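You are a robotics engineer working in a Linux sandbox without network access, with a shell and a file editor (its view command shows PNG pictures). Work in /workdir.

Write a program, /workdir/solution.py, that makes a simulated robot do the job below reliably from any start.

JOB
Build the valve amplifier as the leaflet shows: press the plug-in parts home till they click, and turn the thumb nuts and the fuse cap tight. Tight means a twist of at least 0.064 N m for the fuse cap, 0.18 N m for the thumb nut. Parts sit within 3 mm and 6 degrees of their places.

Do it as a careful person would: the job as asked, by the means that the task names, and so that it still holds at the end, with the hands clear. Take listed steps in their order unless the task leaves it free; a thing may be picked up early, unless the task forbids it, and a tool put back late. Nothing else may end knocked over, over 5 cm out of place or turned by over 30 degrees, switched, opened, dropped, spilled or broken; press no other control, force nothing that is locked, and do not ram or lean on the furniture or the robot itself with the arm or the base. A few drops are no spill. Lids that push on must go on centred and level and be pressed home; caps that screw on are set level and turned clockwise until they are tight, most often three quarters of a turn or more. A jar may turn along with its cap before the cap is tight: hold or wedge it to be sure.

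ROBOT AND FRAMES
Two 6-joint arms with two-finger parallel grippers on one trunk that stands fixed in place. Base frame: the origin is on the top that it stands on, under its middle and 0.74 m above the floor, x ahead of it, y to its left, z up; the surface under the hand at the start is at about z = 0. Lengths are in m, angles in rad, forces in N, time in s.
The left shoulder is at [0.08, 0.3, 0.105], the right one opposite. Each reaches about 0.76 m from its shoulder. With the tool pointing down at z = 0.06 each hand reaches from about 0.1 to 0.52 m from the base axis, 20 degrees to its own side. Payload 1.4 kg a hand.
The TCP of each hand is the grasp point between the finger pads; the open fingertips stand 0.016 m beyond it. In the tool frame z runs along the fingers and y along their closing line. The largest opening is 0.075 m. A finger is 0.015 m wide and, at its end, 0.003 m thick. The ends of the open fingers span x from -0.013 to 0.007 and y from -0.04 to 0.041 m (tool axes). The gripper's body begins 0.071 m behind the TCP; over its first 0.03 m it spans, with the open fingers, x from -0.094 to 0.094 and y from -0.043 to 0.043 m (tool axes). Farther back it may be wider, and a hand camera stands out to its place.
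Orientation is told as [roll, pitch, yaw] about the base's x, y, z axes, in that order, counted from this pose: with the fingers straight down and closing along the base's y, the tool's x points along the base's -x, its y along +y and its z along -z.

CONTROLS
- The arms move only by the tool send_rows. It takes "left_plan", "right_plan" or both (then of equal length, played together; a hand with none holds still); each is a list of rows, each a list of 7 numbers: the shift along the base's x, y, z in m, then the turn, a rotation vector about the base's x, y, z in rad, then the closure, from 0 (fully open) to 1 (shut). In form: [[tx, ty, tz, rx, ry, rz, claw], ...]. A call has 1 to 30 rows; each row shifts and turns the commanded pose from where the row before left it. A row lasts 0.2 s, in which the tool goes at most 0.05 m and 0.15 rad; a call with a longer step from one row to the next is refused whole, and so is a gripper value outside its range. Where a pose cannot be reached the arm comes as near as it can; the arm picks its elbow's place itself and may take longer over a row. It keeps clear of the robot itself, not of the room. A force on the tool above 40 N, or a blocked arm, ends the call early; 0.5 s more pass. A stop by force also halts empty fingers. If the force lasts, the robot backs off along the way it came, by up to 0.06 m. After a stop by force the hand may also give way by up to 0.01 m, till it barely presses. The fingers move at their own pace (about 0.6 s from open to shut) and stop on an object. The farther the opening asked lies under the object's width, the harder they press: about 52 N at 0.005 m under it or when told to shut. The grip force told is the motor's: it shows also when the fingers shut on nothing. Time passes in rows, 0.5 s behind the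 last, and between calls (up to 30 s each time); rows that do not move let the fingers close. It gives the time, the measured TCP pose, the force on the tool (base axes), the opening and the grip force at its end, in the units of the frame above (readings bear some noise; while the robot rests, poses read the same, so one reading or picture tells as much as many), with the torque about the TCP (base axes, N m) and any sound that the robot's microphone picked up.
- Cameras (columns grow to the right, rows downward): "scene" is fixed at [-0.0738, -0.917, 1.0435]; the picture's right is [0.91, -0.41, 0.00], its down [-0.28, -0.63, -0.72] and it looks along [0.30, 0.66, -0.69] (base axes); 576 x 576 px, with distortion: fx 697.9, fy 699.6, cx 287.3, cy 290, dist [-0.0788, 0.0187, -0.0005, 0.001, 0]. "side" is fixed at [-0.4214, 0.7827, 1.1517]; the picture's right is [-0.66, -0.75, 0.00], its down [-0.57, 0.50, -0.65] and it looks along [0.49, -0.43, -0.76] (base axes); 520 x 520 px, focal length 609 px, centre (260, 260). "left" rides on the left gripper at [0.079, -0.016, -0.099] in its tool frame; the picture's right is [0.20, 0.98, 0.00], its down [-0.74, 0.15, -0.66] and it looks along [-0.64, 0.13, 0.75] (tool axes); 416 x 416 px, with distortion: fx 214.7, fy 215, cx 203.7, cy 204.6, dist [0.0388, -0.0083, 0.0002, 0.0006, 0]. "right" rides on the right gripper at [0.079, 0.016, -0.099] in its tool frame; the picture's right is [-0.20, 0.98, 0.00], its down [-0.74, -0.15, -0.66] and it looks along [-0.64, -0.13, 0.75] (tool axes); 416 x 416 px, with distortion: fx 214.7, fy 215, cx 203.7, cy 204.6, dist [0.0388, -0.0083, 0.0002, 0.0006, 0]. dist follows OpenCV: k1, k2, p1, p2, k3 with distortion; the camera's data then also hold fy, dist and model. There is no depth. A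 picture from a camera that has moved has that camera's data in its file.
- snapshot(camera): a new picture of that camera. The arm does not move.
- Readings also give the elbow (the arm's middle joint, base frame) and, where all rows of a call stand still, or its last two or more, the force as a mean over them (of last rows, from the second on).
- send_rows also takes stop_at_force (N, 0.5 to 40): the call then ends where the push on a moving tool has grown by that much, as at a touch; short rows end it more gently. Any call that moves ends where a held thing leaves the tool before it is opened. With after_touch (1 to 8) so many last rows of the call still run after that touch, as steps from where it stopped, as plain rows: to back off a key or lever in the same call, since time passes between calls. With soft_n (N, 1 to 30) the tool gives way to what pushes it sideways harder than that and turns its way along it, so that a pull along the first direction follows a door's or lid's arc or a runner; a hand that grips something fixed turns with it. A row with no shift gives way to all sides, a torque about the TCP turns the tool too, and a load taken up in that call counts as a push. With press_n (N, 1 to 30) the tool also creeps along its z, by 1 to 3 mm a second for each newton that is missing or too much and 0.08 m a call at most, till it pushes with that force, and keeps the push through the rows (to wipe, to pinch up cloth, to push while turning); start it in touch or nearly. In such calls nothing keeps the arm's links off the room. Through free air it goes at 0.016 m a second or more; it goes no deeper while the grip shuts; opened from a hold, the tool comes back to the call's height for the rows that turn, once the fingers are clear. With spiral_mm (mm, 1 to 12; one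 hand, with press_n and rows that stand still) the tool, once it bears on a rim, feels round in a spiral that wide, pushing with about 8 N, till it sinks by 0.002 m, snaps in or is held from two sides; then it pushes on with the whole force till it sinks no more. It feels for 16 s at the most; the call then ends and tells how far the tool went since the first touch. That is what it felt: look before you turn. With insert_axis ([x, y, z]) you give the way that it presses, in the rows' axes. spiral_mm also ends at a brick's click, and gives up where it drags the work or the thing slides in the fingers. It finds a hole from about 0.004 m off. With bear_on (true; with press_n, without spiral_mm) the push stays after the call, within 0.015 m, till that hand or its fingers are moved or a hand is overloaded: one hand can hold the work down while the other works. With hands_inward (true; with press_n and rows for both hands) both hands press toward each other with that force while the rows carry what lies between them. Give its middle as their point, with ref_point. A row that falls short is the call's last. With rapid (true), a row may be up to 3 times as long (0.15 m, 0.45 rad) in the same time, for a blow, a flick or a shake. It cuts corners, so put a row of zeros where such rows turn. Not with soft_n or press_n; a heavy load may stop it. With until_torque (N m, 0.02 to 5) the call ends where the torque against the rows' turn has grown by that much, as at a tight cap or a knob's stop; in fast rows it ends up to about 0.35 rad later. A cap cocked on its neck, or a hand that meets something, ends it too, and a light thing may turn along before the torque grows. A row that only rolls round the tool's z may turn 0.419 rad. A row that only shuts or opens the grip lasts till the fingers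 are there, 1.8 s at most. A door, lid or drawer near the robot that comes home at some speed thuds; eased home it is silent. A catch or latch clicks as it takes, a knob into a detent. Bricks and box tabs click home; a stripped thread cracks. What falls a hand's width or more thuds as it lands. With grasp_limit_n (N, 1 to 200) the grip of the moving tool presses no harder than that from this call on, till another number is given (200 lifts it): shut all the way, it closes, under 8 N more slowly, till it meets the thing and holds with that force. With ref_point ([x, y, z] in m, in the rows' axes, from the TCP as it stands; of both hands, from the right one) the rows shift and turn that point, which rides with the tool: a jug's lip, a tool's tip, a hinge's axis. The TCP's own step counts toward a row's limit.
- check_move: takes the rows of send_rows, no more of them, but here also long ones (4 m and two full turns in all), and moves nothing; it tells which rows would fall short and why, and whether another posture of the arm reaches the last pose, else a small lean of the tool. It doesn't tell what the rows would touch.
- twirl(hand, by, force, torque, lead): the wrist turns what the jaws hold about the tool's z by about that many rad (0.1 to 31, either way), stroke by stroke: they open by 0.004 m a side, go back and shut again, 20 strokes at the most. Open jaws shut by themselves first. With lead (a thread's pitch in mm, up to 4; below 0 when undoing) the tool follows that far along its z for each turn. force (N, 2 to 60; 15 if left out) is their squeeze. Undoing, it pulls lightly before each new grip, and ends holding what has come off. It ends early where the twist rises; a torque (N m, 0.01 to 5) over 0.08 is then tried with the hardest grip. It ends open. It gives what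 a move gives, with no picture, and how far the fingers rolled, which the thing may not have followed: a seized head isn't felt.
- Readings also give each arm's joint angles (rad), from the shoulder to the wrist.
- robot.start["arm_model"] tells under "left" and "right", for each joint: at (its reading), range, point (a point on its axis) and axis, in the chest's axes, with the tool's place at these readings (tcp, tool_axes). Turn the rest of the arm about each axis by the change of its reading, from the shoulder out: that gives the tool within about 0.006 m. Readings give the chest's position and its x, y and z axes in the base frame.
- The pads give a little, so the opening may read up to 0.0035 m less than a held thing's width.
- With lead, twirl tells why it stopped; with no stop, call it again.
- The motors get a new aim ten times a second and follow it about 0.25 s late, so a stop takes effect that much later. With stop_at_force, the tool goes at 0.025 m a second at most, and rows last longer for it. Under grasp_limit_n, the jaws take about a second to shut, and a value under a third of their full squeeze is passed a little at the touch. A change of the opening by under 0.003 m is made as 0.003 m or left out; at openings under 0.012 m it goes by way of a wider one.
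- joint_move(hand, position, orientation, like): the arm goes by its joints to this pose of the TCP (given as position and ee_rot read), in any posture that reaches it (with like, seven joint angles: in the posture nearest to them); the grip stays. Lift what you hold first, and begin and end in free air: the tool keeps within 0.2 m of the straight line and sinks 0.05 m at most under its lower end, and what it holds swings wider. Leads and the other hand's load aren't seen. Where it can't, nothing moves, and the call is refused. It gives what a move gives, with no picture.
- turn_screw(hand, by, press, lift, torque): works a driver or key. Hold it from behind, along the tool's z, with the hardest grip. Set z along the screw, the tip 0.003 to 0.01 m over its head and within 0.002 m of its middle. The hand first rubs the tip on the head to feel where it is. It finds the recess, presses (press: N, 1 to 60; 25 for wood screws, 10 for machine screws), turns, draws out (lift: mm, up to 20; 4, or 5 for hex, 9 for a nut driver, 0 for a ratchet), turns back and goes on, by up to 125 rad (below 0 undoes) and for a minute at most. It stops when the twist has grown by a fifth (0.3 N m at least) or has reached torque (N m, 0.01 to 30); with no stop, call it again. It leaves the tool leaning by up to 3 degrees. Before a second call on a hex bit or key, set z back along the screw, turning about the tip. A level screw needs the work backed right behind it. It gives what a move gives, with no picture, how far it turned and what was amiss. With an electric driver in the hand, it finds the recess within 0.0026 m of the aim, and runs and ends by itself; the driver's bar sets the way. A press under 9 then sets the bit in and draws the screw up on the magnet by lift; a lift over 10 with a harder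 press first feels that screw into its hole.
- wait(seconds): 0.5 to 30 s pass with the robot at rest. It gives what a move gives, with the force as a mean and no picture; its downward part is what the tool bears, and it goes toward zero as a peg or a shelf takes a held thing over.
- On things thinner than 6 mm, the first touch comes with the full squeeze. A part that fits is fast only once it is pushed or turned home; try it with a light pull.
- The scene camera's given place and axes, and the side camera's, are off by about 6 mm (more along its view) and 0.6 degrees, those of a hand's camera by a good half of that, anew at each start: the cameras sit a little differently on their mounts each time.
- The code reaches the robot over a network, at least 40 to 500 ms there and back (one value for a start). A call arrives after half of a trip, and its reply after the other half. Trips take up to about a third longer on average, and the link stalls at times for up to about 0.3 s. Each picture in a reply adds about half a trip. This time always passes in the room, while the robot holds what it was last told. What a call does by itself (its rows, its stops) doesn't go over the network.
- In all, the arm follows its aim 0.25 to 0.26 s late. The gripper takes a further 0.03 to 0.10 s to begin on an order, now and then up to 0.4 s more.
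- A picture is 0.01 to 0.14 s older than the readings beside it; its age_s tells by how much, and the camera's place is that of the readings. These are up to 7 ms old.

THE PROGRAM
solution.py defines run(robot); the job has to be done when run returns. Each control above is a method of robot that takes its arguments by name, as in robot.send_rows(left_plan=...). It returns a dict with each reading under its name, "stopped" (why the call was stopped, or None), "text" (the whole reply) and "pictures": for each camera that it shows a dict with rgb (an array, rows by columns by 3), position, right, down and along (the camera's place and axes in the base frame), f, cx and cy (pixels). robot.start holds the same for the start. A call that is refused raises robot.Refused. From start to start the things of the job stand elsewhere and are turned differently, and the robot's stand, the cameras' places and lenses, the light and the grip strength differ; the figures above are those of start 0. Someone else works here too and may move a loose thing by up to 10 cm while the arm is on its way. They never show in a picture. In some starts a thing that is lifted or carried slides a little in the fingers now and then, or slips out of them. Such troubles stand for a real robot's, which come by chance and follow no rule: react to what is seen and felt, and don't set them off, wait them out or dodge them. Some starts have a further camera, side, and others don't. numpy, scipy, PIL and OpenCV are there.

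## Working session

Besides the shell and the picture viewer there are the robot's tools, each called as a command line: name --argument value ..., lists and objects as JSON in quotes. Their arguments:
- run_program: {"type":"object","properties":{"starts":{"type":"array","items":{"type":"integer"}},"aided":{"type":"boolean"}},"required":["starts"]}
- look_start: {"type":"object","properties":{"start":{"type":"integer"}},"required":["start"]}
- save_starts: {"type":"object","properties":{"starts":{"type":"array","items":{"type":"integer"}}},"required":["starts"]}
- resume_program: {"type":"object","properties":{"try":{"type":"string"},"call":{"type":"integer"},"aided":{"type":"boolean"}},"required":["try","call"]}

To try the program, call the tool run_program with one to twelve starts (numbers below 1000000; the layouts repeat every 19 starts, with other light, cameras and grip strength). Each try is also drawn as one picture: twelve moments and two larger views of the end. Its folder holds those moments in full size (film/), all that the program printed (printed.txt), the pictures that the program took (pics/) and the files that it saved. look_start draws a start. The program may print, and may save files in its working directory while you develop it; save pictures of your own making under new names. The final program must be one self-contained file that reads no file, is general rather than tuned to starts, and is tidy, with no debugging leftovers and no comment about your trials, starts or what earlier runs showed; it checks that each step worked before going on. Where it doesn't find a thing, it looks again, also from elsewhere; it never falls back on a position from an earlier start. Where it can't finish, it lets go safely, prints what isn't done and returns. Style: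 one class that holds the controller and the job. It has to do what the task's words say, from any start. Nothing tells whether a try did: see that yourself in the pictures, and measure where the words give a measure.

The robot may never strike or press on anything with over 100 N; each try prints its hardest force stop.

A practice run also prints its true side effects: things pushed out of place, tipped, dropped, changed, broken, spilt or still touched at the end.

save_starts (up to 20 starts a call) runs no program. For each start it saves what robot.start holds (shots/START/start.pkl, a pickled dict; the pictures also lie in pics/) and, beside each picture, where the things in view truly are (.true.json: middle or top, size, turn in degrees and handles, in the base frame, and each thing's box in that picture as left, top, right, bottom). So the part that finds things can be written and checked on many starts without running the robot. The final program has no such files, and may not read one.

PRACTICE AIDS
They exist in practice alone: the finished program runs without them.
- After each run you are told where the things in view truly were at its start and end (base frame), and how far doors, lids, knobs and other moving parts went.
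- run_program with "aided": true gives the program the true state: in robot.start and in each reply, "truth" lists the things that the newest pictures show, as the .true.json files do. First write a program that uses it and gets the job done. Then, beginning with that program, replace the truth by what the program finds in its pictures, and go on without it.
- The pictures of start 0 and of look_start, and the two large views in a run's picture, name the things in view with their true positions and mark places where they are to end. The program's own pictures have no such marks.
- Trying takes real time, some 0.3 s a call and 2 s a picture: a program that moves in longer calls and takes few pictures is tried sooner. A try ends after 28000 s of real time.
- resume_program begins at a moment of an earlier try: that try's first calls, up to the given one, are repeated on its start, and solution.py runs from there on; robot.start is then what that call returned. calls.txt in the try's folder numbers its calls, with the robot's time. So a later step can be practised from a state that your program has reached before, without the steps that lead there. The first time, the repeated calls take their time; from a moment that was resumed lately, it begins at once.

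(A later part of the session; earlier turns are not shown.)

```bash
cd /workdir; cat src/50_control* src/55_find*
```

```text
PARKED = {hand: np.array([.5 * SIDE[hand], -.35, 1.55, 1.2, 0, 0]) for hand in HANDS}
ASIDE = {hand: np.array([2.2 * SIDE[hand], -.25, 1.5, 1.4, 0, 0]) for hand in HANDS}
FRICTION = np.array([.8, 2.7, 2.3, 7, 7.5, 8.5]) * 1e-3      # how far each joint trails its command
STIFFNESS = np.array([450, 450, 450, 10, 10, 10])            # N m per radian


class Builder:
    """The controller of both arms, and the job."""

    def __init__(self, robot):
        self.robot = robot
        self.random = np.random.default_rng(0)
        self.things = [thing("stand", np.eye(4)), thing("bases", np.eye(4))]
        self.mats = dict.fromkeys(robot.start["pictures"], MAT)
        self.cameras = {name: given_pose(picture) for name, picture in robot.start["pictures"].items() if name not in HANDS}
        self.lenses = {name: lens_of(picture) for name, picture in robot.start["pictures"].items()}
        self.arms = {hand: Record(model=arm_model(hand, np.zeros(24)), trim=np.eye(4), motor=None, way=np.zeros(6),
                                  claw=0., load=None, grip=None) for hand in HANDS}
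        self.clicked, self.fitted, self.in_work, self.parked, self.misses = False, {}, None, PARKED, []
        self.reply = self.read(robot.start)
        for arm in self.arms.values():
            arm.aim = arm.motor

    # ------------------------------------------------------------ the state of the arms

    def read(self, reply):
        self.clicked |= "snap" in reply["text"] or "click" in reply["text"]
        for hand, arm in self.arms.items():
            j, s = reply[hand + "_joint angles"], -SIDE[hand]
            motor = np.array([s * j[0], j[1], j[3], j[4], s * (np.pi / 2 - j[5]), s * j[6]])
            R = Rotation.from_euler("xyz", reply[hand + "_ee_rot"]).as_matrix()
            from_pose = joint_angles(pose(None, ROOT[hand]), pose(R @ DOWN[:3, :3], reply[hand + "_position"]))
            if (abs(from_pose - motor) < .02).all():
                motor = (motor + from_pose) / 2
            if arm.motor is not None:
                arm.way = np.where(abs(motor - arm.motor) > .003, np.sign(motor - arm.motor), arm.way)
            arm.motor, arm.width = motor, reply[hand + "_width"]
            arm.force, arm.torque = np.array(reply[hand + "_contact_force"]), np.array(reply[hand + "_ft_torque"])
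            if arm.load:
                arm.load.T = self.tool(hand) @ arm.grip
        return reply

    def posture(self, hand):
        arm = self.arms[hand]
        return true_angles(arm.model, arm.motor, arm.way)

    def root(self, hand):
        return self.arms[hand].trim @ self.arms[hand].model.root

    def tool(self, hand):
        return link_frames(self.root(hand), self.posture(hand))[6]

    def reach(self, hand, T):
        return joint_angles(self.root(hand), T)

    def reach_or_fail(self, hand, T):
        q = self.reach(hand, T)
        if np.isnan(q).any():
            raise RuntimeError(f"out of the {hand} arm's reach")
        return q

    def righted(self, hand, T):
        """The pose turned about its TCP as far as the limit of the wrist's pitch asks."""
        for _ in range(4):
            q = self.reach_or_fail(hand, T) - self.arms[hand].model.zero
            T = pose(turn(turn(Z, q[0])[:3, 1], min(UPPER[3] - .04 - q[3], 0))[:3, :3] @ T[:3, :3], T[:3, 3])
        return T

    def balls(self, hand, q=None, width=None, load=None):
        q = self.posture(hand) if q is None else q
        return robot_balls(hand, link_frames(self.root(hand), q), self.arms[hand].width if width is None else width, load)

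    def load_balls(self, item, grip):
        if item is None:
            return None
        balls = balls_of(item)
        return np.c_[apply(grip, balls[:, :3]), balls[:, 3]]

    def surroundings(self, skip=()):
        """The solids that stand about, without the loads and the things to skip."""
        skip = [id(item) for item in list(skip) + [arm.load for arm in self.arms.values()]]
        return solids_of([item for item in self.things if id(item) not in skip])

    def gaps(self, hand, postures, solids, width=None, load=None, other=None, floor=0.):
        """Distance of each of the arm's balls from the mat, the solids, the arm and other balls; -1 out of reach."""
        postures = np.asarray(postures)
        valid = joint_margin(postures - self.arms[hand].model.zero) > 0
        centres, radii = self.balls(hand, postures[valid], width, load)
        links = len(LINK_BALLS)
        least = np.minimum(gap_to_solids(centres, radii, solids), centres[..., 2] - radii - floor * (radii < .005))
        own = np.linalg.norm(centres[:, links:, None] - centres[:, None, :12], axis=-1) - radii[links:, None] - radii[:12]
        least[:, links:] = np.minimum(least[:, links:], own.min(2) - .004)
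        if other is not None:
            apart = (cdist(centres.reshape(-1, 3), other[0]) - other[1]).min(1)
            least = np.minimum(least, apart.reshape(least.shape) - radii)
        gaps = np.full(postures.shape[:-1] + (len(radii) - 3,), -1.)
        gaps[valid] = least[:, 3:]
        return gaps

    def clearance(self, *arguments, **options):
        return self.gaps(*arguments, **options).min(-1)

    def is_clear(self, hand, postures, margin):
        """Whether these postures keep a margin from everything, with the other arm parked."""
        return self.clearance(hand, postures, self.surroundings(), other=self.other_balls(hand, self.parked)) > margin

    def other_balls(self, hand, postures=None):
        """The other arm's balls, with the room that the robot wants round its links."""
        other = self.arms[OTHER[hand]]
        centres, radii = self.balls(OTHER[hand], postures and postures[OTHER[hand]], load=self.load_balls(other.load, other.grip))
        return centres, radii + np.pad(np.where(np.arange(len(LINK_BALLS)) < 4, .004, .025), (0, len(radii) - len(LINK_BALLS)))

    # ------------------------------------------------------------ moving

    def send(self, hand, rows, **options):
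        """Plays rows of shifts and turns with the hand's present closure; tells whether they ran to their end."""
        rows = [[float(v) for v in row] + [float(self.arms[hand].claw)] for row in rows]
        for first in range(0, len(rows), 30):
            self.reply = self.read(self.robot.send_rows(**{hand + "_plan": rows[first:first + 30]}, **options))
            if self.reply["stopped"]:
                return False
        return True

    def drive(self, hand, *legs, pace=1., rest=0, touch=False, **options):
        """Goes through legs of postures, leading each joint by what its friction takes.

        In free air the command is then known from where the arm got to; in touch it is kept as it was given.
        """
        arm = self.arms[hand]
        aim, way, rows = arm.aim, arm.way, []
        at = true_angles(arm.model, aim - way * FRICTION, way)
        for leg in legs:
            aims = [aim]
            for q in leg:
                moves = abs(q - at) > FRICTION / 3
                way, at = np.where(moves, np.sign(q - at), way), np.where(moves, q, at)
                aims.append(motor_angles(arm.model, at, way) + way * FRICTION)
            aim, rows = aims[-1], rows + rows_along(hand, aims, pace)
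        done = self.send(hand, rows + [np.zeros(6)] * rest, **options)
        if not done:
            arm.aim = arm.motor
        else:
            arm.way, arm.aim = way, aim if touch else arm.motor + way * FRICTION
        return done

    def travel(self, hand, goal, margin=.012, rest=0):
        """Goes round everything to a posture; nearer than margin only at the ends, or where there is no other way."""
        arm = self.arms[hand]
        solids, load, balls = self.surroundings(), self.load_balls(arm.load, arm.grip), self.other_balls(hand)
        ends = np.clip([self.posture(hand), goal], LOWER + arm.model.zero + .002, UPPER + arm.model.zero - .002)
        if not abs(ends[1] - goal).max() < .03:
            raise RuntimeError(f"out of the {hand} arm's reach")
        width = max(arm.width, OPEN * (1 - arm.claw))
        room = self.clearance(hand, ends, solids, width, load, balls)

        def free(postures):
            away = np.linalg.norm((postures[:, None] - ends) * LEVERS, axis=-1)
            needed = care * np.minimum(margin, ((room - .002) / care + .1 * away).min(1))
            return self.clearance(hand, postures, solids, width, load, balls) > needed

        for care in (1, .6, .3):
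            way = find_way(free, *ends, self.random)
            if way:
                break
        else:
            raise RuntimeError(f"no free way for the {hand} arm")
        if not self.drive(hand, *[[q] for q in way[1:]], rest=rest):
            raise RuntimeError(f"the {hand} arm was stopped: {self.reply['stopped']}")

    def park(self, hand):
        if abs(self.posture(hand) - self.parked[hand]).max() > .1:
            self.travel(hand, self.parked[hand], .02)

    def line(self, hand, start, end, step=.015):
        """Postures that take the tool straight from one pose to another."""
        motion = to_twist(inverse(start) @ end)
        count = int(max(np.linalg.norm(motion[3:]) / step, np.linalg.norm(motion[:3]) / .14)) + 1
        return self.reach_or_fail(hand, np.array([start @ from_twist(motion * k / count) for k in range(1, count + 1)]))

    def glide(self, hand, T, step=.015, **options):
        return self.drive(hand, self.line(hand, self.tool(hand), T, step), **options)

    def settle(self, hand, T, tip=0., within=.7 * MM, tries=3):
        """Corrects the tool till the point that lies tip beyond it rests where this pose puts it, or bears on something."""
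        for _ in range(tries):
            q, now = self.posture(hand), self.tool(hand)
            point, error = apply(now, tip * Z), apply(T, tip * Z) - apply(now, tip * Z)
            if error[2] < 0 and self.arms[hand].force[2] > 12:
                break
            if np.linalg.norm(to_twist(inverse(now) @ T)[:3]) > 1.2 * DEG or np.linalg.norm(error) > 5 * MM:
                self.glide(hand, T, rest=1)
            elif np.linalg.norm(error) > within:
                axes, points = joint_lines(link_frames(self.root(hand), q))
                q[:3] += np.linalg.solve(np.cross(axes, point - points)[:3].T, error)
                self.drive(hand, [q], rest=1)

    def bear(self, hand, T, force, tip=None, pace=.15):
        """Goes to a pose with the joints led so far that a point of the tool, or the held part's foot, pushes with a force."""
        q = self.reach_or_fail(hand, T)
        axes, points = joint_lines(link_frames(self.root(hand), q))
        tip = self.arms[hand].grip[:, 3] if tip is None else tip
        lead = np.cross(axes, (T @ tip)[:3] - points) @ force / STIFFNESS
        return self.drive(hand, [np.clip(q + lead, LOWER - .01, UPPER + .01)], pace=pace, rest=1, touch=True)

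    def set_fingers(self, hand, width, **options):
        self.arms[hand].claw = float(np.clip(1 - width / OPEN, 0, 1))
        self.send(hand, [np.zeros(6)], **options)

    # ------------------------------------------------------------ looking

    def look(self, camera):
        picture = self.robot.snapshot(camera=camera)["pictures"][camera]
        T = self.tool(camera) @ self.arms[camera].model.mount if camera in HANDS else self.cameras[camera]
        centres, radii = (np.concatenate(part) for part in zip(*map(self.balls, HANDS)))
        lens, image = lens_of(picture), cv2.GaussianBlur(picture["rgb"].astype(np.float32), (0, 0), .6)
        mask = free_of(lens, len(image), apply(inverse(T), centres), radii)
        mask[int(.69 * len(mask)):] *= camera not in HANDS
        self.mats[camera] = mat_tint(image, mask, self.mats[camera])
        return Record(image=image, lens=lens, T=T, mask=mask, mat=self.mats[camera])

    def look_from(self, hand, posture, margin=.015):
        self.park(OTHER[hand])
        self.travel(hand, posture, margin, rest=2)
        return self.look(hand)

    def about(self, item):
        """The things that may show beside this one."""
        return [other for other in self.things if other is not item and other.kind not in ("room", "bases")]

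    def lookouts(self, hand, lowest, count, farthest=.48):
        """Postures drawn by chance that keep the hand above a height, and its camera's poses there."""
        q = self.random.uniform([-2, -.7, .7, .2, -.9, -1.9], [2, 1.1, 2.6, 1.4, .9, 1.9], (count, 6))
        frames = link_frames(self.root(hand), q)
        cameras = frames[:, 6] @ self.arms[hand].model.mount
        good = (frames[:, 6, 2, 3] > lowest) & (cameras[:, 2, 3] > lowest + .02) & (frames[:, 6, 2, 2] < -.2)
        good &= (frames[:, 6, 0, 3] > .02) & (frames[:, 6, 0, 3] < farthest)
        return q[good], cameras[good]

    def in_sight(self, hand, cameras, points):
        """Points in the frames of these camera poses, and whether they show beyond the fingers."""
        local = (points.reshape(-1, 3) - cameras[:, None, :3, 3]) @ cameras[:, :3, :3]
        local = local.reshape(len(cameras), *points.shape)
        u, v = np.moveaxis(local[..., :2] / np.maximum(local[..., 2:], 1e-3), -1, 0)
        return local, (abs(u) < .85) & (v > -.85) & ((v < -.15) | ((u > -.25) & (u < .15) & (v < .3)))

    def find_chassis(self):
        """Finds the chassis and the table roughly in the fixed cameras."""
        for swing in (1, 0, -1):
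            for hand in HANDS:
                self.drive(hand, [PARKED[hand] * [swing, 1, 1, 1, 1, 1]])
            for camera in self.cameras:
                view = self.look(camera)
                fits = [fit_edges(thing("chassis", T), [view], [], T, [.01, .01, .1, .03, .03, .005], (8, 5, 3, 2, 2))
                        for T in chassis_guesses(view)]
                best = max(fits, key=lambda fit: fit.share * fit.count)
                if best.share > .55 and best.count > 300:
                    self.chassis = thing("chassis", planar(*best.T[:2, 3], math.atan2(best.T[1, 0], best.T[0, 0])))
                    self.room = thing("room", shift(y=table_middle(view)))
                    self.things += [self.chassis, self.room]
                    self.things += [thing("leaflet", self.room.T @ shift(.53, .12 * side) @ LEAFLET_LEAN) for side in BOTH]
                    return
        raise RuntimeError("the chassis is not to be seen")

    def calibrate(self, count=10):
        """Learns how each arm truly stands, and where the chassis is, from views of it in many postures."""
        guess, sights = self.chassis.T, []
        values, _, covariance = fit_models(sights, guess, np.zeros(51))
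        marks = plane_grid((-.15, -.1), (.16, .11), .05, PLATE * MM).reshape(-1, 3)
        for hand in HANDS:
            for _ in range(2 * count):
                seen = sum(sight.hand == hand for sight in sights)
                if seen == count:
                    break
                self.travel(hand, self.best_lookout(hand, apply(self.chassis.T, marks), values, covariance, seen),
                            .035 if seen < 3 else .02, rest=2)
                view, arm = self.look(hand), self.arms[hand]
                J = camera_slopes(hand, values, arm.motor, arm.way, self.chassis.T)[1]
                doubt = J @ covariance @ J.T
                T = self.chassis.T
                if np.trace(doubt[:3, :3]) > .015 ** 2:
                    T = search_edges(view, self.chassis, [], view.T, 1.5 * doubt, self.random)
                fit = fit_edges(thing("chassis", T), [view], [], view.T, [.05] * 3 + [.02] * 3, (12, 8, 5, 3, 2, 2))
                if fit.share > .55 and fit.count > 150:
                    sights.append(Record(hand=hand, motor=arm.motor, way=arm.way, T=inverse(fit.T) @ view.T,
                                         weight=view_weight(fit.told * 100 / fit.count)))
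                    values, self.chassis.T, covariance = fit_models(sights, guess, values)
                    for name, own in zip(HANDS, values[:48].reshape(2, 24)):
                        self.arms[name].model = arm_model(name, own)
            else:
                raise RuntimeError(f"the {hand} camera does not make out the chassis")
            self.travel(hand, PARKED[hand], .02)

    def best_lookout(self, hand, marks, values, covariance, seen):
        """A clear posture not far off whose view of the marks would tell much about the arm."""
        postures, cameras = self.lookouts(hand, .19 if seen < 3 else .155, 20000)
        local, shown = self.in_sight(hand, cameras, marks)
        worth = (shown / np.linalg.norm(local, axis=-1)).sum(1) * (shown.mean(1) > (.7 if seen < 2 else .4))
        some = self.random.permutation(np.argsort(-worth)[:150])[:80]
        some = some[self.clearance(hand, postures[some], self.surroundings(), other=self.balls(OTHER[hand])) > .04]
        gains = []
        for k in some:
            points = local[k][shown[k]]
            g = np.vstack([np.c_[np.tile(axis, (len(points), 1)), -points[:, :2] @ axis / points[:, 2]] / points[:, 2:]
                           for axis in np.eye(2)]) * self.lenses[hand].f[0]
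            slopes = np.c_[np.cross(np.vstack([points, points]), g), g]
            J = camera_slopes(hand, values, postures[k], 0, self.chassis.T)[1]
            gain = np.linalg.slogdet(np.eye(6) + view_weight(slopes.T @ slopes) @ J @ covariance @ J.T)[1]
            gains.append(gain - 2 * np.linalg.norm((postures[k] - self.posture(hand)) * LEVERS))
        if not gains:
            raise RuntimeError(f"the {hand} camera cannot get a view of the chassis")
        return postures[some[int(np.argmax(gains))]]

    # ------------------------------------------------------------ finding the parts

    def loose(self, kind=None):
        """The parts, of one kind or of all, that are neither fitted nor held."""
        return [item for item in self.things if item.kind in PARTS and kind in (None, item.kind) and not item.fitted
                and all(item is not arm.load for arm in self.arms.values())]

    def forget(self, items):
        self.things = [item for item in self.things if all(item is not gone for gone in items)]

    def mat_grid(self, cell, z, border=0., middle=None, radius=None):
        """A grid over the mat less a border, or over what lies round a point of it."""
        low, high = TABLE + self.room.T[:2, 3] + [[border], [-border]]
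        if middle is not None:
            middle = np.clip(middle[:2], low, high)
            low, high = np.maximum(low, middle - radius), np.minimum(high, middle + radius)
        return plane_grid(low, high, cell, z)

    def views_of(self, spots, wanted=1., earlier=()):
        """Takes one view after another, till all these spots are seen as clearly as wanted."""
        big = [item for item in self.things if item.kind in ("chassis", "stand")]
        spots = spots.reshape(-1, 3)
        spots = spots[gap_to_solids(spots, 0, solids_of(big)) > .01]
        lack = np.maximum(wanted - sum((clarity_in(without(view, big), spots) for view in earlier), np.zeros(len(spots))), 0)
        owner, views = np.where(spots[:, 1] > 0, *HANDS), list(earlier)
        for hand in HANDS:
            postures, cameras = self.lookouts(hand, .165, 4000)
            local, shown = self.in_sight(hand, cameras, spots)
            hopes = (shown * clarity(cameras[:, None, :3, 3], local[..., 2], spots)).astype(np.float32)
            for _ in range(25):
                gains = np.minimum(hopes, lack) @ (lack * ((owner == hand) | (hand == HANDS[1])))
                some = np.argsort(-gains / (1 + 2 * np.linalg.norm((postures - self.posture(hand)) * LEVERS, axis=1)))[:100]
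                some = some[self.is_clear(hand, postures[some], .03)]
                if not len(some) or gains[some[0]] < 1.2 * wanted:
                    break
                views.append(self.look_from(hand, postures[some[0]], .025))
                lack = np.maximum(lack - clarity_in(without(views[-1], big), spots), 0)
                hopes[:, hopes[some[0]] > 0] *= .85
                hopes[some[0]] = 0
        return views

    def survey(self):
        """Looks the whole mat over and notes anew everything that lies on it; more closely where a part is missing."""
        views = []
        for wanted in (1., 2.):
            views = self.views_of(self.mat_grid(.03, .01, .06), wanted, views)
            self.forget(self.loose())
            self.find_furniture(views)
            self.take_stock(views, self.mat_grid(.002, .01, .03))
            self.check_stock()
            if all(self.surplus(kind) == 0 for kind in PARTS):
                break

    def look_round(self, at, radius):
        """Notes anew the round parts that lie near a point."""
        views = self.views_of(self.mat_grid(radius / 4, .01, .06, at, radius), 2.)
        self.forget([item for item in self.loose() if item.kind in ROUND and abs(centre(item) - at)[:2].max() < radius])
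        self.take_stock(views, self.mat_grid(.002, .01, .03, at, radius + .06))

    def search(self, item):
        """Looks for a part round where it was, and then everywhere."""
        if item.kind in ROUND:
            self.look_round(centre(item), .13)
            self.check_stock()
        if item.kind not in ROUND or self.surplus(item.kind) < 0:
            self.survey()

    def surplus(self, kind):
        """How many more loose parts of a kind are noted than are still to be fitted."""
        return sum(item.kind == kind for item in self.things) - len(PARTS[kind].places)

    def check_stock(self):
        """Looks again at the parts of each kind of which there seem to be too many, and sorts out mistaken ones."""
        for item in sorted(self.loose(), key=lambda item: item.gain):
            if self.surplus(item.kind) > 0 and any(item is other for other in self.things):
                self.look_round(centre(item), .05)
        swaps = [(rival.gain / item.gain, item, rival) for item in self.loose() for rival in item.rivals]
        for likeness, item, rival in sorted(swaps, key=lambda swap: -swap[0]):
            if likeness > .6 and self.surplus(item.kind) > 0 > self.surplus(rival.kind):
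                vars(item).update(vars(rival))
        for item in sorted(self.loose(), key=lambda item: item.gain):
            if self.surplus(item.kind) > 0:
                self.forget([item])

    def find_furniture(self, views):
        """Notes the leaflet, the rack with the fuse in it, and the guard, which comes on a cradle."""
        self.forget([item for item in self.things if item.kind in ("leaflet", "rack")])
        grid = self.mat_grid(.005, 0, .04)[:, 96:]
        odd = votes([without(view, self.about(None)) for view in views], grid, unlike_mat)
        _, T = best_rectangle(odd, grid, (.2, .42), np.arange(-20, 21, 2) * DEG)
        self.things.append(thing("leaflet", T @ shift(-.1) @ LEAFLET_LEAN))
        known, grid = [item for item in self.about(None) if item.kind != "cradle"], self.mat_grid(.004, .018, .04)
        warm = votes([without(view, known) for view in views], grid, lambda tint: warmth(tint) > .9)
        score, T = best_rectangle(warm, grid, (.19, .12), np.arange(0, 180, 3) * DEG)
        if score > .5:
            fits = [fit_edges(thing("rack", T @ turn(Z, half)), best_views(views, T[:3, 3], 5), known, T,
                              [0, 0, .05, .005, .005, 0]) for half in (0, np.pi)]
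            self.things.append(thing("rack", max(fits, key=lambda fit: fit.share).T))
            if self.surplus("fuse") < 0:
                self.things.append(thing("fuse", self.things[-1].T @ FUSE_IN_RACK))
        score, T = best_rectangle(warm, grid, (.316, .046), np.arange(0, 180, 2) * DEG)
        if score > .5 and self.surplus("guard") < 0:
            fits = [fit_edges(thing("guard", T @ shift(z=height)), best_views(views, T[:3, 3], 6), known, T,
                              [0, 0, .05, .005, .005, .001], (10, 6, 4, 2, 2)) for height in (0, CRADLE)]
            self.things.append(thing("guard", max(fits, key=lambda fit: fit.share).T))
            if self.things[-1].T[2, 3] > CRADLE / 2:
                self.forget([item for item in self.things if item.kind == "cradle"])
                self.things.append(thing("cradle", self.things[-1].T @ shift(z=-CRADLE)))

    def take_stock(self, views, grid):
        """Notes the round parts that the views show on this grid and that are not known yet."""
        odd = votes([without(view, self.about(None)) for view in views], grid, unlike_mat)
        waiting = blobs(odd > .4, grid)
        while waiting:
            blob = waiting.pop(0)
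            at = blob.grid[blob.cells].mean(0)
            others = [item for item in self.about(None) if np.linalg.norm(centre(item) - at) < np.linalg.norm(item.shape.half) + .15]
            if gap_to_solids(blob.grid[blob.cells], 0, solids_of(others)).max() > .008:
                item = identify(blob, ROUND, views, others)
                self.note("blob", blob, item)
                if item:
                    self.things.append(item)
                    waiting += blobs(blob.cells & (gap_to_solids(blob.grid, 0, solids_of([item])) > .004), blob.grid)

    def close_view(self, T):
        """A view of the point T from near by, and as far as can be along its z."""
        point, options = T[:3, 3], []
        for hand in HANDS:
            postures, cameras = self.lookouts(hand, .07, 40000, .6)
            local, shown = self.in_sight(hand, cameras, point + .025 * np.array([X, Y, -X, -Y]))
            to = unit(cameras[:, :3, 3] - point)
            worth = shown.all(1) * (np.minimum(to @ T[:3, 2], .7) + .1) * (to[:, 2] > .5) / np.maximum(local[..., 2].mean(1), .13)
            some = np.argsort(-worth)[:150]
            for k in some[self.is_clear(hand, postures[some], .02)][:30]:
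                eye = cameras[k, :3, 3]
                if worth[k] > 0 and cast(self.about(None), eye, (point - eye)[None])[0][0] > .88:
                    options.append((worth[k] - np.linalg.norm((postures[k] - self.posture(hand)) * LEVERS), hand, postures[k]))
        if not options:
            raise RuntimeError("no camera gets a close view")
        return self.look_from(*max(options, key=lambda option: option[0])[1:])

    def inspect(self, item):
        """Looks at the ends of a lying part till it is clear which is its foot."""
        evidence, others = .2 * (item.kind != "can"), self.about(item)
        for _ in range(3):
            views = [self.close_view(T) for T in ends_of(item)]
            if refine(item, views, others, (.006, .002)).density < .4:
                raise RuntimeError(f"the {item.kind} is not where it was")
            if not PARTS[item.kind].glass:
                item.T = fit_edges(item, views, others, pose(None, centre(item)), [0, 0, .1, .004, .004, .001], (5, 3, 2)).T
            evidence += right_way_round(item, views, others)
            self.note("ends", item.kind, evidence)
            if abs(evidence) > .5:
                break
        if evidence < 0:
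            item.T = turned_round(item).T
            refine(item, views, others)
        item.known_end = True
```

```bash
cd /workdir; cat src/60_handle*
```

```text
    # ------------------------------------------------------------ taking and passing on

    def rate_lines(self, hand, lines, width, skip=(), slack=False):
        """What speaks against each of these lines of tool poses: tight gaps and joints near their limits.

        A plan keeps a little in reserve; with slack, that is used up.
        """
        q = self.reach(hand, lines)
        room = joint_margin(q - self.arms[hand].model.zero).min(-1)
        rates, some = np.full(len(lines), np.inf), room > (0 if slack else .04)
        links = [part[:len(LINK_BALLS)] for part in self.other_balls(hand, self.parked)]
        gaps = self.gaps(hand, q[some], self.surroundings(skip), width, other=links, floor=-.006).min(-2)
        crowding = (np.maximum(1 - gaps / .008, 0) ** 2).sum(-1) / 3
        rates[some] = np.where(gaps.min(-1) > -.003 * slack, crowding + 2 * np.maximum(1 - room[some] / .25, 0) ** 2, np.inf)
        return rates

    def plan_pick(self, hand, item, grasps, costs, slack=False):
        """The best way to take a thing from where it is, unlike those that failed: its cost, the grasp and the opening."""
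        best = Record(hand=hand, cost=np.inf)
        for T in (miss.T for miss in self.misses if miss.hand == hand):
            costs = costs + 4 * np.exp(-(((item.T @ grasps - T) / [.8, .8, .8, .04]) ** 2).sum((1, 2)))
        for spare, cost in ((.022, 0), (.014, .3), (.008, .9), (.042, 1.)):
            width = min(PARTS[item.kind].width + spare, OPEN)
            back = clear_of_mat(item.T @ grasps, width)
            held = grasps @ shifts(-Z, back)
            rates = costs + cost + (np.maximum(back - .007, 0) / .005) ** 2
            skew = abs(held[:, 2, 1])
            fair = np.nonzero((back < .0135) & (width * np.sqrt(1 - skew ** 2) > PARTS[item.kind].width + .034 * skew + .002))[0]
            for some in np.array_split(fair[np.argsort(rates[fair])], len(fair) // 200 + 1):
                some = some[rates[some] < best.cost]
                if len(some):
                    tools = (item.T @ held[some])[:, None]
                    lines = np.concatenate([tools @ shifts(-Z, (0, .015, .045)), shift(z=LIFT) @ tools], 1)
                    totals = rates[some] + self.rate_lines(hand, lines, width, [item], slack)
                    if totals.min() < best.cost:
                        best = Record(hand=hand, cost=totals.min(), held=held[some[totals.argmin()]], width=width)
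        return best

    def rate_place(self, hand, kind, tools, slack=False):
        """What speaks against fitting a part with these poses of the tool, which are given for the part at height zero."""
        spec = PARTS[kind]
        heights = np.linspace(spec.seat, max(spec.over + .014, spec.seat + clearing(kind)), 5)
        lines = shifts(Z, heights) @ tools[..., None, :, :]
        return self.rate_lines(hand, lines.reshape(-1, 5, 4, 4), spec.width + .012, slack=slack).reshape(tools.shape[:-2])

    def plan_route(self, item, fits):
        """The best way to take a part such that it gets to its place; fits tells what each top grasp costs there."""
        plans = [Record(cost=np.inf)]
        for hand in HANDS:
            if item.T[2, 2] > .7:
                plans.append(self.plan_pick(hand, item, *all_round(item.kind, top_grasps(item.kind)[0], fits[hand])))
            elif lies(item) and PARTS[item.kind].inset:
                grasps, costs = foot_grasps(hand, item.kind)
                plans.append(self.plan_pick(hand, item, grasps, (costs + fits[OTHER[hand]]).min(1)))
        return min(plans, key=lambda plan: plan.cost)

    def close_on(self, hand, item):
        """Shuts the fingers on a part, which centres it between them and turns it square to them."""
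        arm, spec = self.arms[hand], PARTS[item.kind]
        self.set_fingers(hand, 0, grasp_limit_n=200)
        if abs(arm.width - spec.width) > .004:
            raise RuntimeError(f"the {hand} hand missed the {item.kind}")
        grip, flat = inverse(self.tool(hand)) @ item.T, np.array([1, 0, 1])
        pinched = -grip[:3, 3] @ grip[:3, 2]
        grip = along(grip[:3, 2] * flat, apply(grip, pinched * Z) * flat, grip[:3, 0] * (flat if item.kind == "guard" else 1))
        arm.load, arm.grip, arm.taken = item, *[grip @ shift(z=-pinched)] * 2

    def close_in(self, hand, T):
        """Takes the open fingers slowly round a part."""
        done = self.glide(hand, T @ shift(z=-.003), rest=1, stop_at_force=25)
        if done:
            self.settle(hand, T)
        if not done or np.linalg.norm((self.tool(hand) - T)[:3, 3]) > .006:
            raise RuntimeError(f"something is in the way of the {hand} hand")

    def locate(self, item, view):
        """Measures in a close view where a part is; tells whether it is still there."""
        others, doubt, before = self.about(item), .004, centre(item)
        if item.kind == "fuse":
            rack = next(other for other in others if other.kind == "rack")
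            fit = fit_edges(rack, [view], self.about(rack), item.T, [0, 0, .02, .004, .004, .001], (8, 5, 3, 2))
            self.note("rack", item.kind, fit)
            if fit.share < .4:
                return False
            rack.T, item.T, doubt = fit.T, fit.T @ FUSE_IN_RACK, .0005
        elif item.kind in ROUND:
            match = refine(item, [view], others)
            self.note("locate", item.kind, (round(match.density, 2), round(match.seen, 2)))
            if match.density < .4:
                return False
        fit = fit_edges(item, [view], others, pose(None, centre(item)),
                        [0, 0, .1 * (lies(item) or item.kind == "guard"), doubt, doubt, .0005], (8, 5, 3, 2))
        self.note("pick fit", item.kind, fit)
        item.T = fit.T
        # One view leaves the distance open: share what it has found between the part's place and the arm's height.
        ray = unit(centre(item) - view.T[:3, 3])
        weights = ray / np.array([.004, .004, .0015]) ** 2
        item.T = pose(None, ray * np.clip((before - centre(item)) @ weights / (ray @ weights), -.006, .006)) @ item.T
        return item.kind != "guard" or fit.share > .4

    def pick_up(self, item, plan):
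        hand, arm = plan.hand, self.arms[plan.hand]
        arm.claw, arm.trim = 1 - plan.width / OPEN, np.eye(4)
        self.misses.append(Record(hand=hand, T=item.T @ plan.held))
        if not self.locate(item, self.look_from(hand, self.reach(hand, item.T @ plan.held @ shift(z=-.045)), .012)):
            raise RuntimeError(f"the {item.kind} is not where it was")
        self.close_in(hand, item.T @ plan.held)
        self.close_on(hand, item)
        self.misses.pop()
        self.glide(hand, shift(z=LIFT) @ self.tool(hand), rest=2)
        self.check_load(hand, self.look(hand))

    def holds(self, hand):
        arm = self.arms[hand]
        return arm.load is not None and abs(arm.width - PARTS[arm.load.kind].width) < .004

    def check_load(self, hand, view):
        """Measures how the part sits in the fingers, and objects if it has slid or swung in them. Glass shows too faintly."""
        arm, tool = self.arms[hand], self.tool(hand)
        item, pads = arm.load, tool @ shift(z=.008)
        if not self.holds(hand):
            raise RuntimeError(f"the {item.kind} slipped out of the {hand} hand")
        if PARTS[item.kind].glass:
            return

        def fit_from(motion, swing, slide):
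            start = thing(item.kind, pads @ motion @ shift(z=-.008) @ arm.taken)
            return fit_edges(start, [view], self.about(item), pads, [.01, swing, .01, slide, .0007, slide], (8, 5, 3, 2))

        fit = best = fit_from(np.eye(4), .02, .0012)
        self.note("in hand", item.kind, fit)
        if fit.share < .3:
            fits = [fit_from(motion @ turn(Y, angle * DEG), .1, .003) for angle in range(-60, 61, 15)
                    for motion in shifts(unit(-tool[2, :3] * [1, 0, 1]), (0, .008, .016))]
            best = max(fits, key=lambda other: other.share * min(other.count, 60))
        slid = best.share > fit.share + .3 and best.count > 40 and np.linalg.norm(to_twist(inverse(fit.T) @ best.T) * ([.03] * 3 + [1] * 3)) > .006
        item.T = best.T if slid else fit.T
        arm.grip = inverse(tool) @ item.T
        if slid:
            self.note("slid", item.kind, (round(best.share, 2), tw(inverse(pads) @ best.T @ inverse(fit.T) @ pads)))
            raise RuntimeError(f"the {item.kind} has slid in the {hand} hand")

    def plan_meeting(self, giver, grasps, costs):
        """The giver's posture and the taker's grasp for passing a part on in the air."""
        taker, arm = OTHER[giver], self.arms[giver]
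        width, links = PARTS[arm.load.kind].width, len(LINK_BALLS)
        grasps, costs = meeting_grasps(giver, arm.grip, arm.load.kind, grasps, costs)
        some = np.nonzero(np.isfinite(costs))[0]
        q = self.random.uniform(LOWER + .25, UPPER - .25, (60000, 6))
        q[:, 0] = -SIDE[giver] * self.random.uniform(.2, 1.6, len(q))
        tools = link_frames(self.root(giver), q)[:, 6]
        x, y, z = tools[:, :3, 3].T
        good = (x > .1) & (x < .48) & (abs(y) < .2) & (z > .1) & (z < .33)
        q, tools = q[good], tools[good]
        poses = tools[:, None] @ arm.grip @ grasps[some]
        room = np.minimum(*[joint_margin(self.reach(taker, poses @ shift(z=-back))) for back in (0, .045)])
        room = np.minimum(room, joint_margin(self.reach(giver, tools @ shift(z=-.04)))[:, None])
        far = np.linalg.norm((q - self.posture(giver)) * LEVERS, axis=1)
        rates = np.where(room > .15, costs[some] + (far + 3 * tools[:, 2, 3])[:, None] - 2 * np.minimum(room, .35), np.inf)
        solids, load = self.surroundings(), self.load_balls(arm.load, arm.grip)
        for index in np.argsort(rates, axis=None)[:400]:
            i, k = np.unravel_index(index, rates.shape)
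            if np.isinf(rates[i, k]):
                break
            give = self.reach(giver, tools[i] @ shifts(-Z, (0, .04)))
            take = self.reach(taker, poses[i, k] @ shifts(-Z, (0, .045)))
            if self.clearance(giver, give, solids, width, load).min() > .025 < self.clearance(taker, take, solids).min():
                (a, r), (b, s) = self.balls(giver, give[0]), self.balls(taker, take[0])
                apart = cdist(a, b) - r[:, None] - s
                if min(apart[:links].min(), apart[:, :links].min()) > .035:
                    return q[i], grasps[some[k]]
        raise RuntimeError(f"the hands cannot meet to pass on the {arm.load.kind}")

    def hand_over(self, giver, grasps, costs):
        taker, item = OTHER[giver], self.arms[giver].load
        posture, held = self.plan_meeting(giver, grasps, costs)
        self.park(taker)
        self.travel(giver, posture, rest=1)
        self.check_load(giver, self.look(giver))
        way = self.reach(taker, item.T @ held @ shifts(-Z, (0, .02, .045)))
        for spare in (.04, .034, .028, .022):
            width = min(PARTS[item.kind].width + spare, OPEN)
            if self.clearance(taker, way, self.surroundings(), width, other=self.balls(giver)).min() > .004:
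                break
        self.note("spare", item.kind, spare)
        self.arms[taker].claw = 1 - width / OPEN
        self.travel(taker, way[-1], rest=2)
        self.close_in(taker, item.T @ held)
        self.close_on(taker, item)
        self.let_go(giver, self.tool(giver) @ shift(z=-.04))
        self.check_load(taker, self.look(taker))

    def let_go(self, hand, away, spare=.014):
        arm = self.arms[hand]
        arm.load = None
        self.set_fingers(hand, min(arm.width + spare, OPEN))
        self.glide(hand, away)

    def plan_spot(self, hand, tilt, fits):
        """The tool's pose that sets the held part down, tipped by tilt, on a free spot of the mat, or None.

        With fits, it is a spot from which the part gets on best.
        """
        arm = self.arms[hand]
        kind = arm.load.kind
        width, balls, solids = PARTS[kind].width + .014, balls_of(arm.load), self.surroundings()
        holds = tipped(kind, tilt) @ spins(kind) @ inverse(arm.grip)
        holds = holds[(holds[:, 2, 2] < -.5) & (abs(holds[:, 2, 1]) < .4)]
        if not len(holds):
            return None
        sunk = clear_of_mat(holds, width)
        holds = shifts(Z, sunk) @ holds
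        spots = self.mat_grid(.02, 0, .08).reshape(-1, 3)
        apart = cdist(spots, [ROOT[hand], ROOT[OTHER[hand]], .1 * Z])
        spots = spots[(spots[:, 0] < .45) & (apart[:, 0] < .55) & (apart.min(1) > .2)]
        spots = np.array([planar(x, y, self.random.uniform(0, 2 * np.pi)) for x, y, _ in spots])
        poses = spots @ tipped(kind, 0)
        centres = balls[:, :3] @ poses[:, :3, :3].transpose(0, 2, 1) + poses[:, None, :3, 3]
        rim = (np.diff(TABLE, axis=0) / 2 - abs(centres[..., :2] - self.room.T[:2, 3] - TABLE.mean(0))).min(2)
        room = np.minimum(gap_to_solids(centres, balls[:, 3], solids, .06), rim - .03).min(1)
        best = Record(cost=np.inf, T=None)
        for count, k in enumerate(np.argsort(self.random.random(len(poses)) * .06 - room)[:300]):
            if best.cost < 1.5 + count / 40:
                break
            if room[k] > .012:
                tools = (spots[k] @ holds)[:, None]
                lines = np.concatenate([shifts(Z, (0, .015, .04)) @ tools, tools @ shift(z=-.04)], 1)
                rates = self.rate_lines(hand, lines, width) + ((sunk - sunk.min()) / (1.5 * MM)) ** 2
                if rates.min() < best.cost:
                    cost = rates.min() + 20 * (.06 - room[k]) + (self.plan_route(thing(kind, poses[k]), fits).cost if fits else 0)
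                    if cost < best.cost:
                        best = Record(cost=cost, T=tools[rates.argmin(), 0])
        self.note("spot", kind, (round(best.cost, 1), count, round(tilt / DEG)))
        return best.T

    def set_down(self, hand, fits=None):
        """Puts the held part on the mat as it rests best; where the grasp does not allow that, tipped as little as can be."""
        item = self.arms[hand].load
        options = itertools.product(np.array([0, 20, -20, 35, -35, 48, -48]) * DEG, (fits, None) if fits else (None,))
        T = next((T for option in options for T in [self.plan_spot(hand, *option)] if T is not None), None)
        if T is None:
            raise RuntimeError(f"no room on the mat for the {item.kind}")
        self.travel(hand, self.reach(hand, shift(z=.04) @ T))
        if self.glide(hand, T, pace=.2, rest=1, stop_at_force=20):
            self.settle(hand, T, tries=1)
        long = PARTS[item.kind].inset > 0
        rest = along(item.T[:3, 2] * [1, 1, 0], centre(item), Z) if long else along(Z, centre(item), item.T[:3, 0])
        rest[2, 3] = item.shape.half[0 if long else 2]
        self.let_go(hand, self.tool(hand) @ shift(z=-.04))
        item.T = rest @ shift(*-item.shape.middle)

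    def relay(self, item, fits):
        """Moves a part to a spot from which it gets to its place; a short one that has fallen over is stood up on the way."""
        for slack in (False, True):
            self.parked = {hand: (ASIDE if slack and self.is_clear(hand, [ASIDE[hand]], .03) else PARKED)[hand] for hand in HANDS}
            plan = min((self.plan_pick(hand, item, *any_grasps(item), slack) for hand in HANDS), key=lambda plan: plan.cost)
            self.note("relay", item.kind, (plan.hand, round(plan.cost, 1)))
            if plan.cost < (np.inf if slack else 4):
                fallen = item.T[2, 2] < .7 and not PARTS[item.kind].inset
                self.pick_up(item, plan)
                if fallen:
                    self.hand_over(plan.hand, *top_grasps(item.kind))
                return self.set_down(OTHER[plan.hand] if fallen else plan.hand, fits)
        raise RuntimeError(f"no hand gets hold of the {item.kind}")

    def fetch(self, kind, place):
        """Gets a part into a hand that can fit it, and gives that hand."""
        grasps, costs = top_grasps(kind)
        for slack in (False, True):
            fits = {hand: costs + self.rate_place(hand, kind, place @ spins(kind)[:, None] @ grasps, slack).min(0) for hand in HANDS}
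            least = min(fit.min() for fit in fits.values())
            if np.isfinite(least):
                break
        else:
            raise RuntimeError(f"no hand has room at the {kind}'s place")
        self.note("fits", kind, {hand: (int(fit.argmin()), round(fit.min(), 1)) for hand, fit in fits.items()})
        for moves in range(8):
            self.parked = PARKED
            if not self.loose(kind):
                self.survey()
            if not self.loose(kind):
                raise RuntimeError(f"no {kind} is to be seen")
            plan, item = min(((self.plan_route(item, fits), item) for item in self.loose(kind)), key=lambda pair: pair[0].cost)
            self.in_work = item
            self.note("route", kind, (getattr(plan, "hand", None), round(plan.cost, 1)))
            if lies(item) and PARTS[kind].inset and not item.known_end:
                self.inspect(item)
            elif plan.cost > least + 3 + moves:
                self.relay(item, fits)
            else:
                passing = lies(item)
                self.pick_up(item, plan)
                if passing:
                    self.hand_over(plan.hand, grasps, fits[OTHER[plan.hand]])
                return OTHER[plan.hand] if passing else plan.hand
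        raise RuntimeError(f"the {kind} does not get into a fitting grasp")
```

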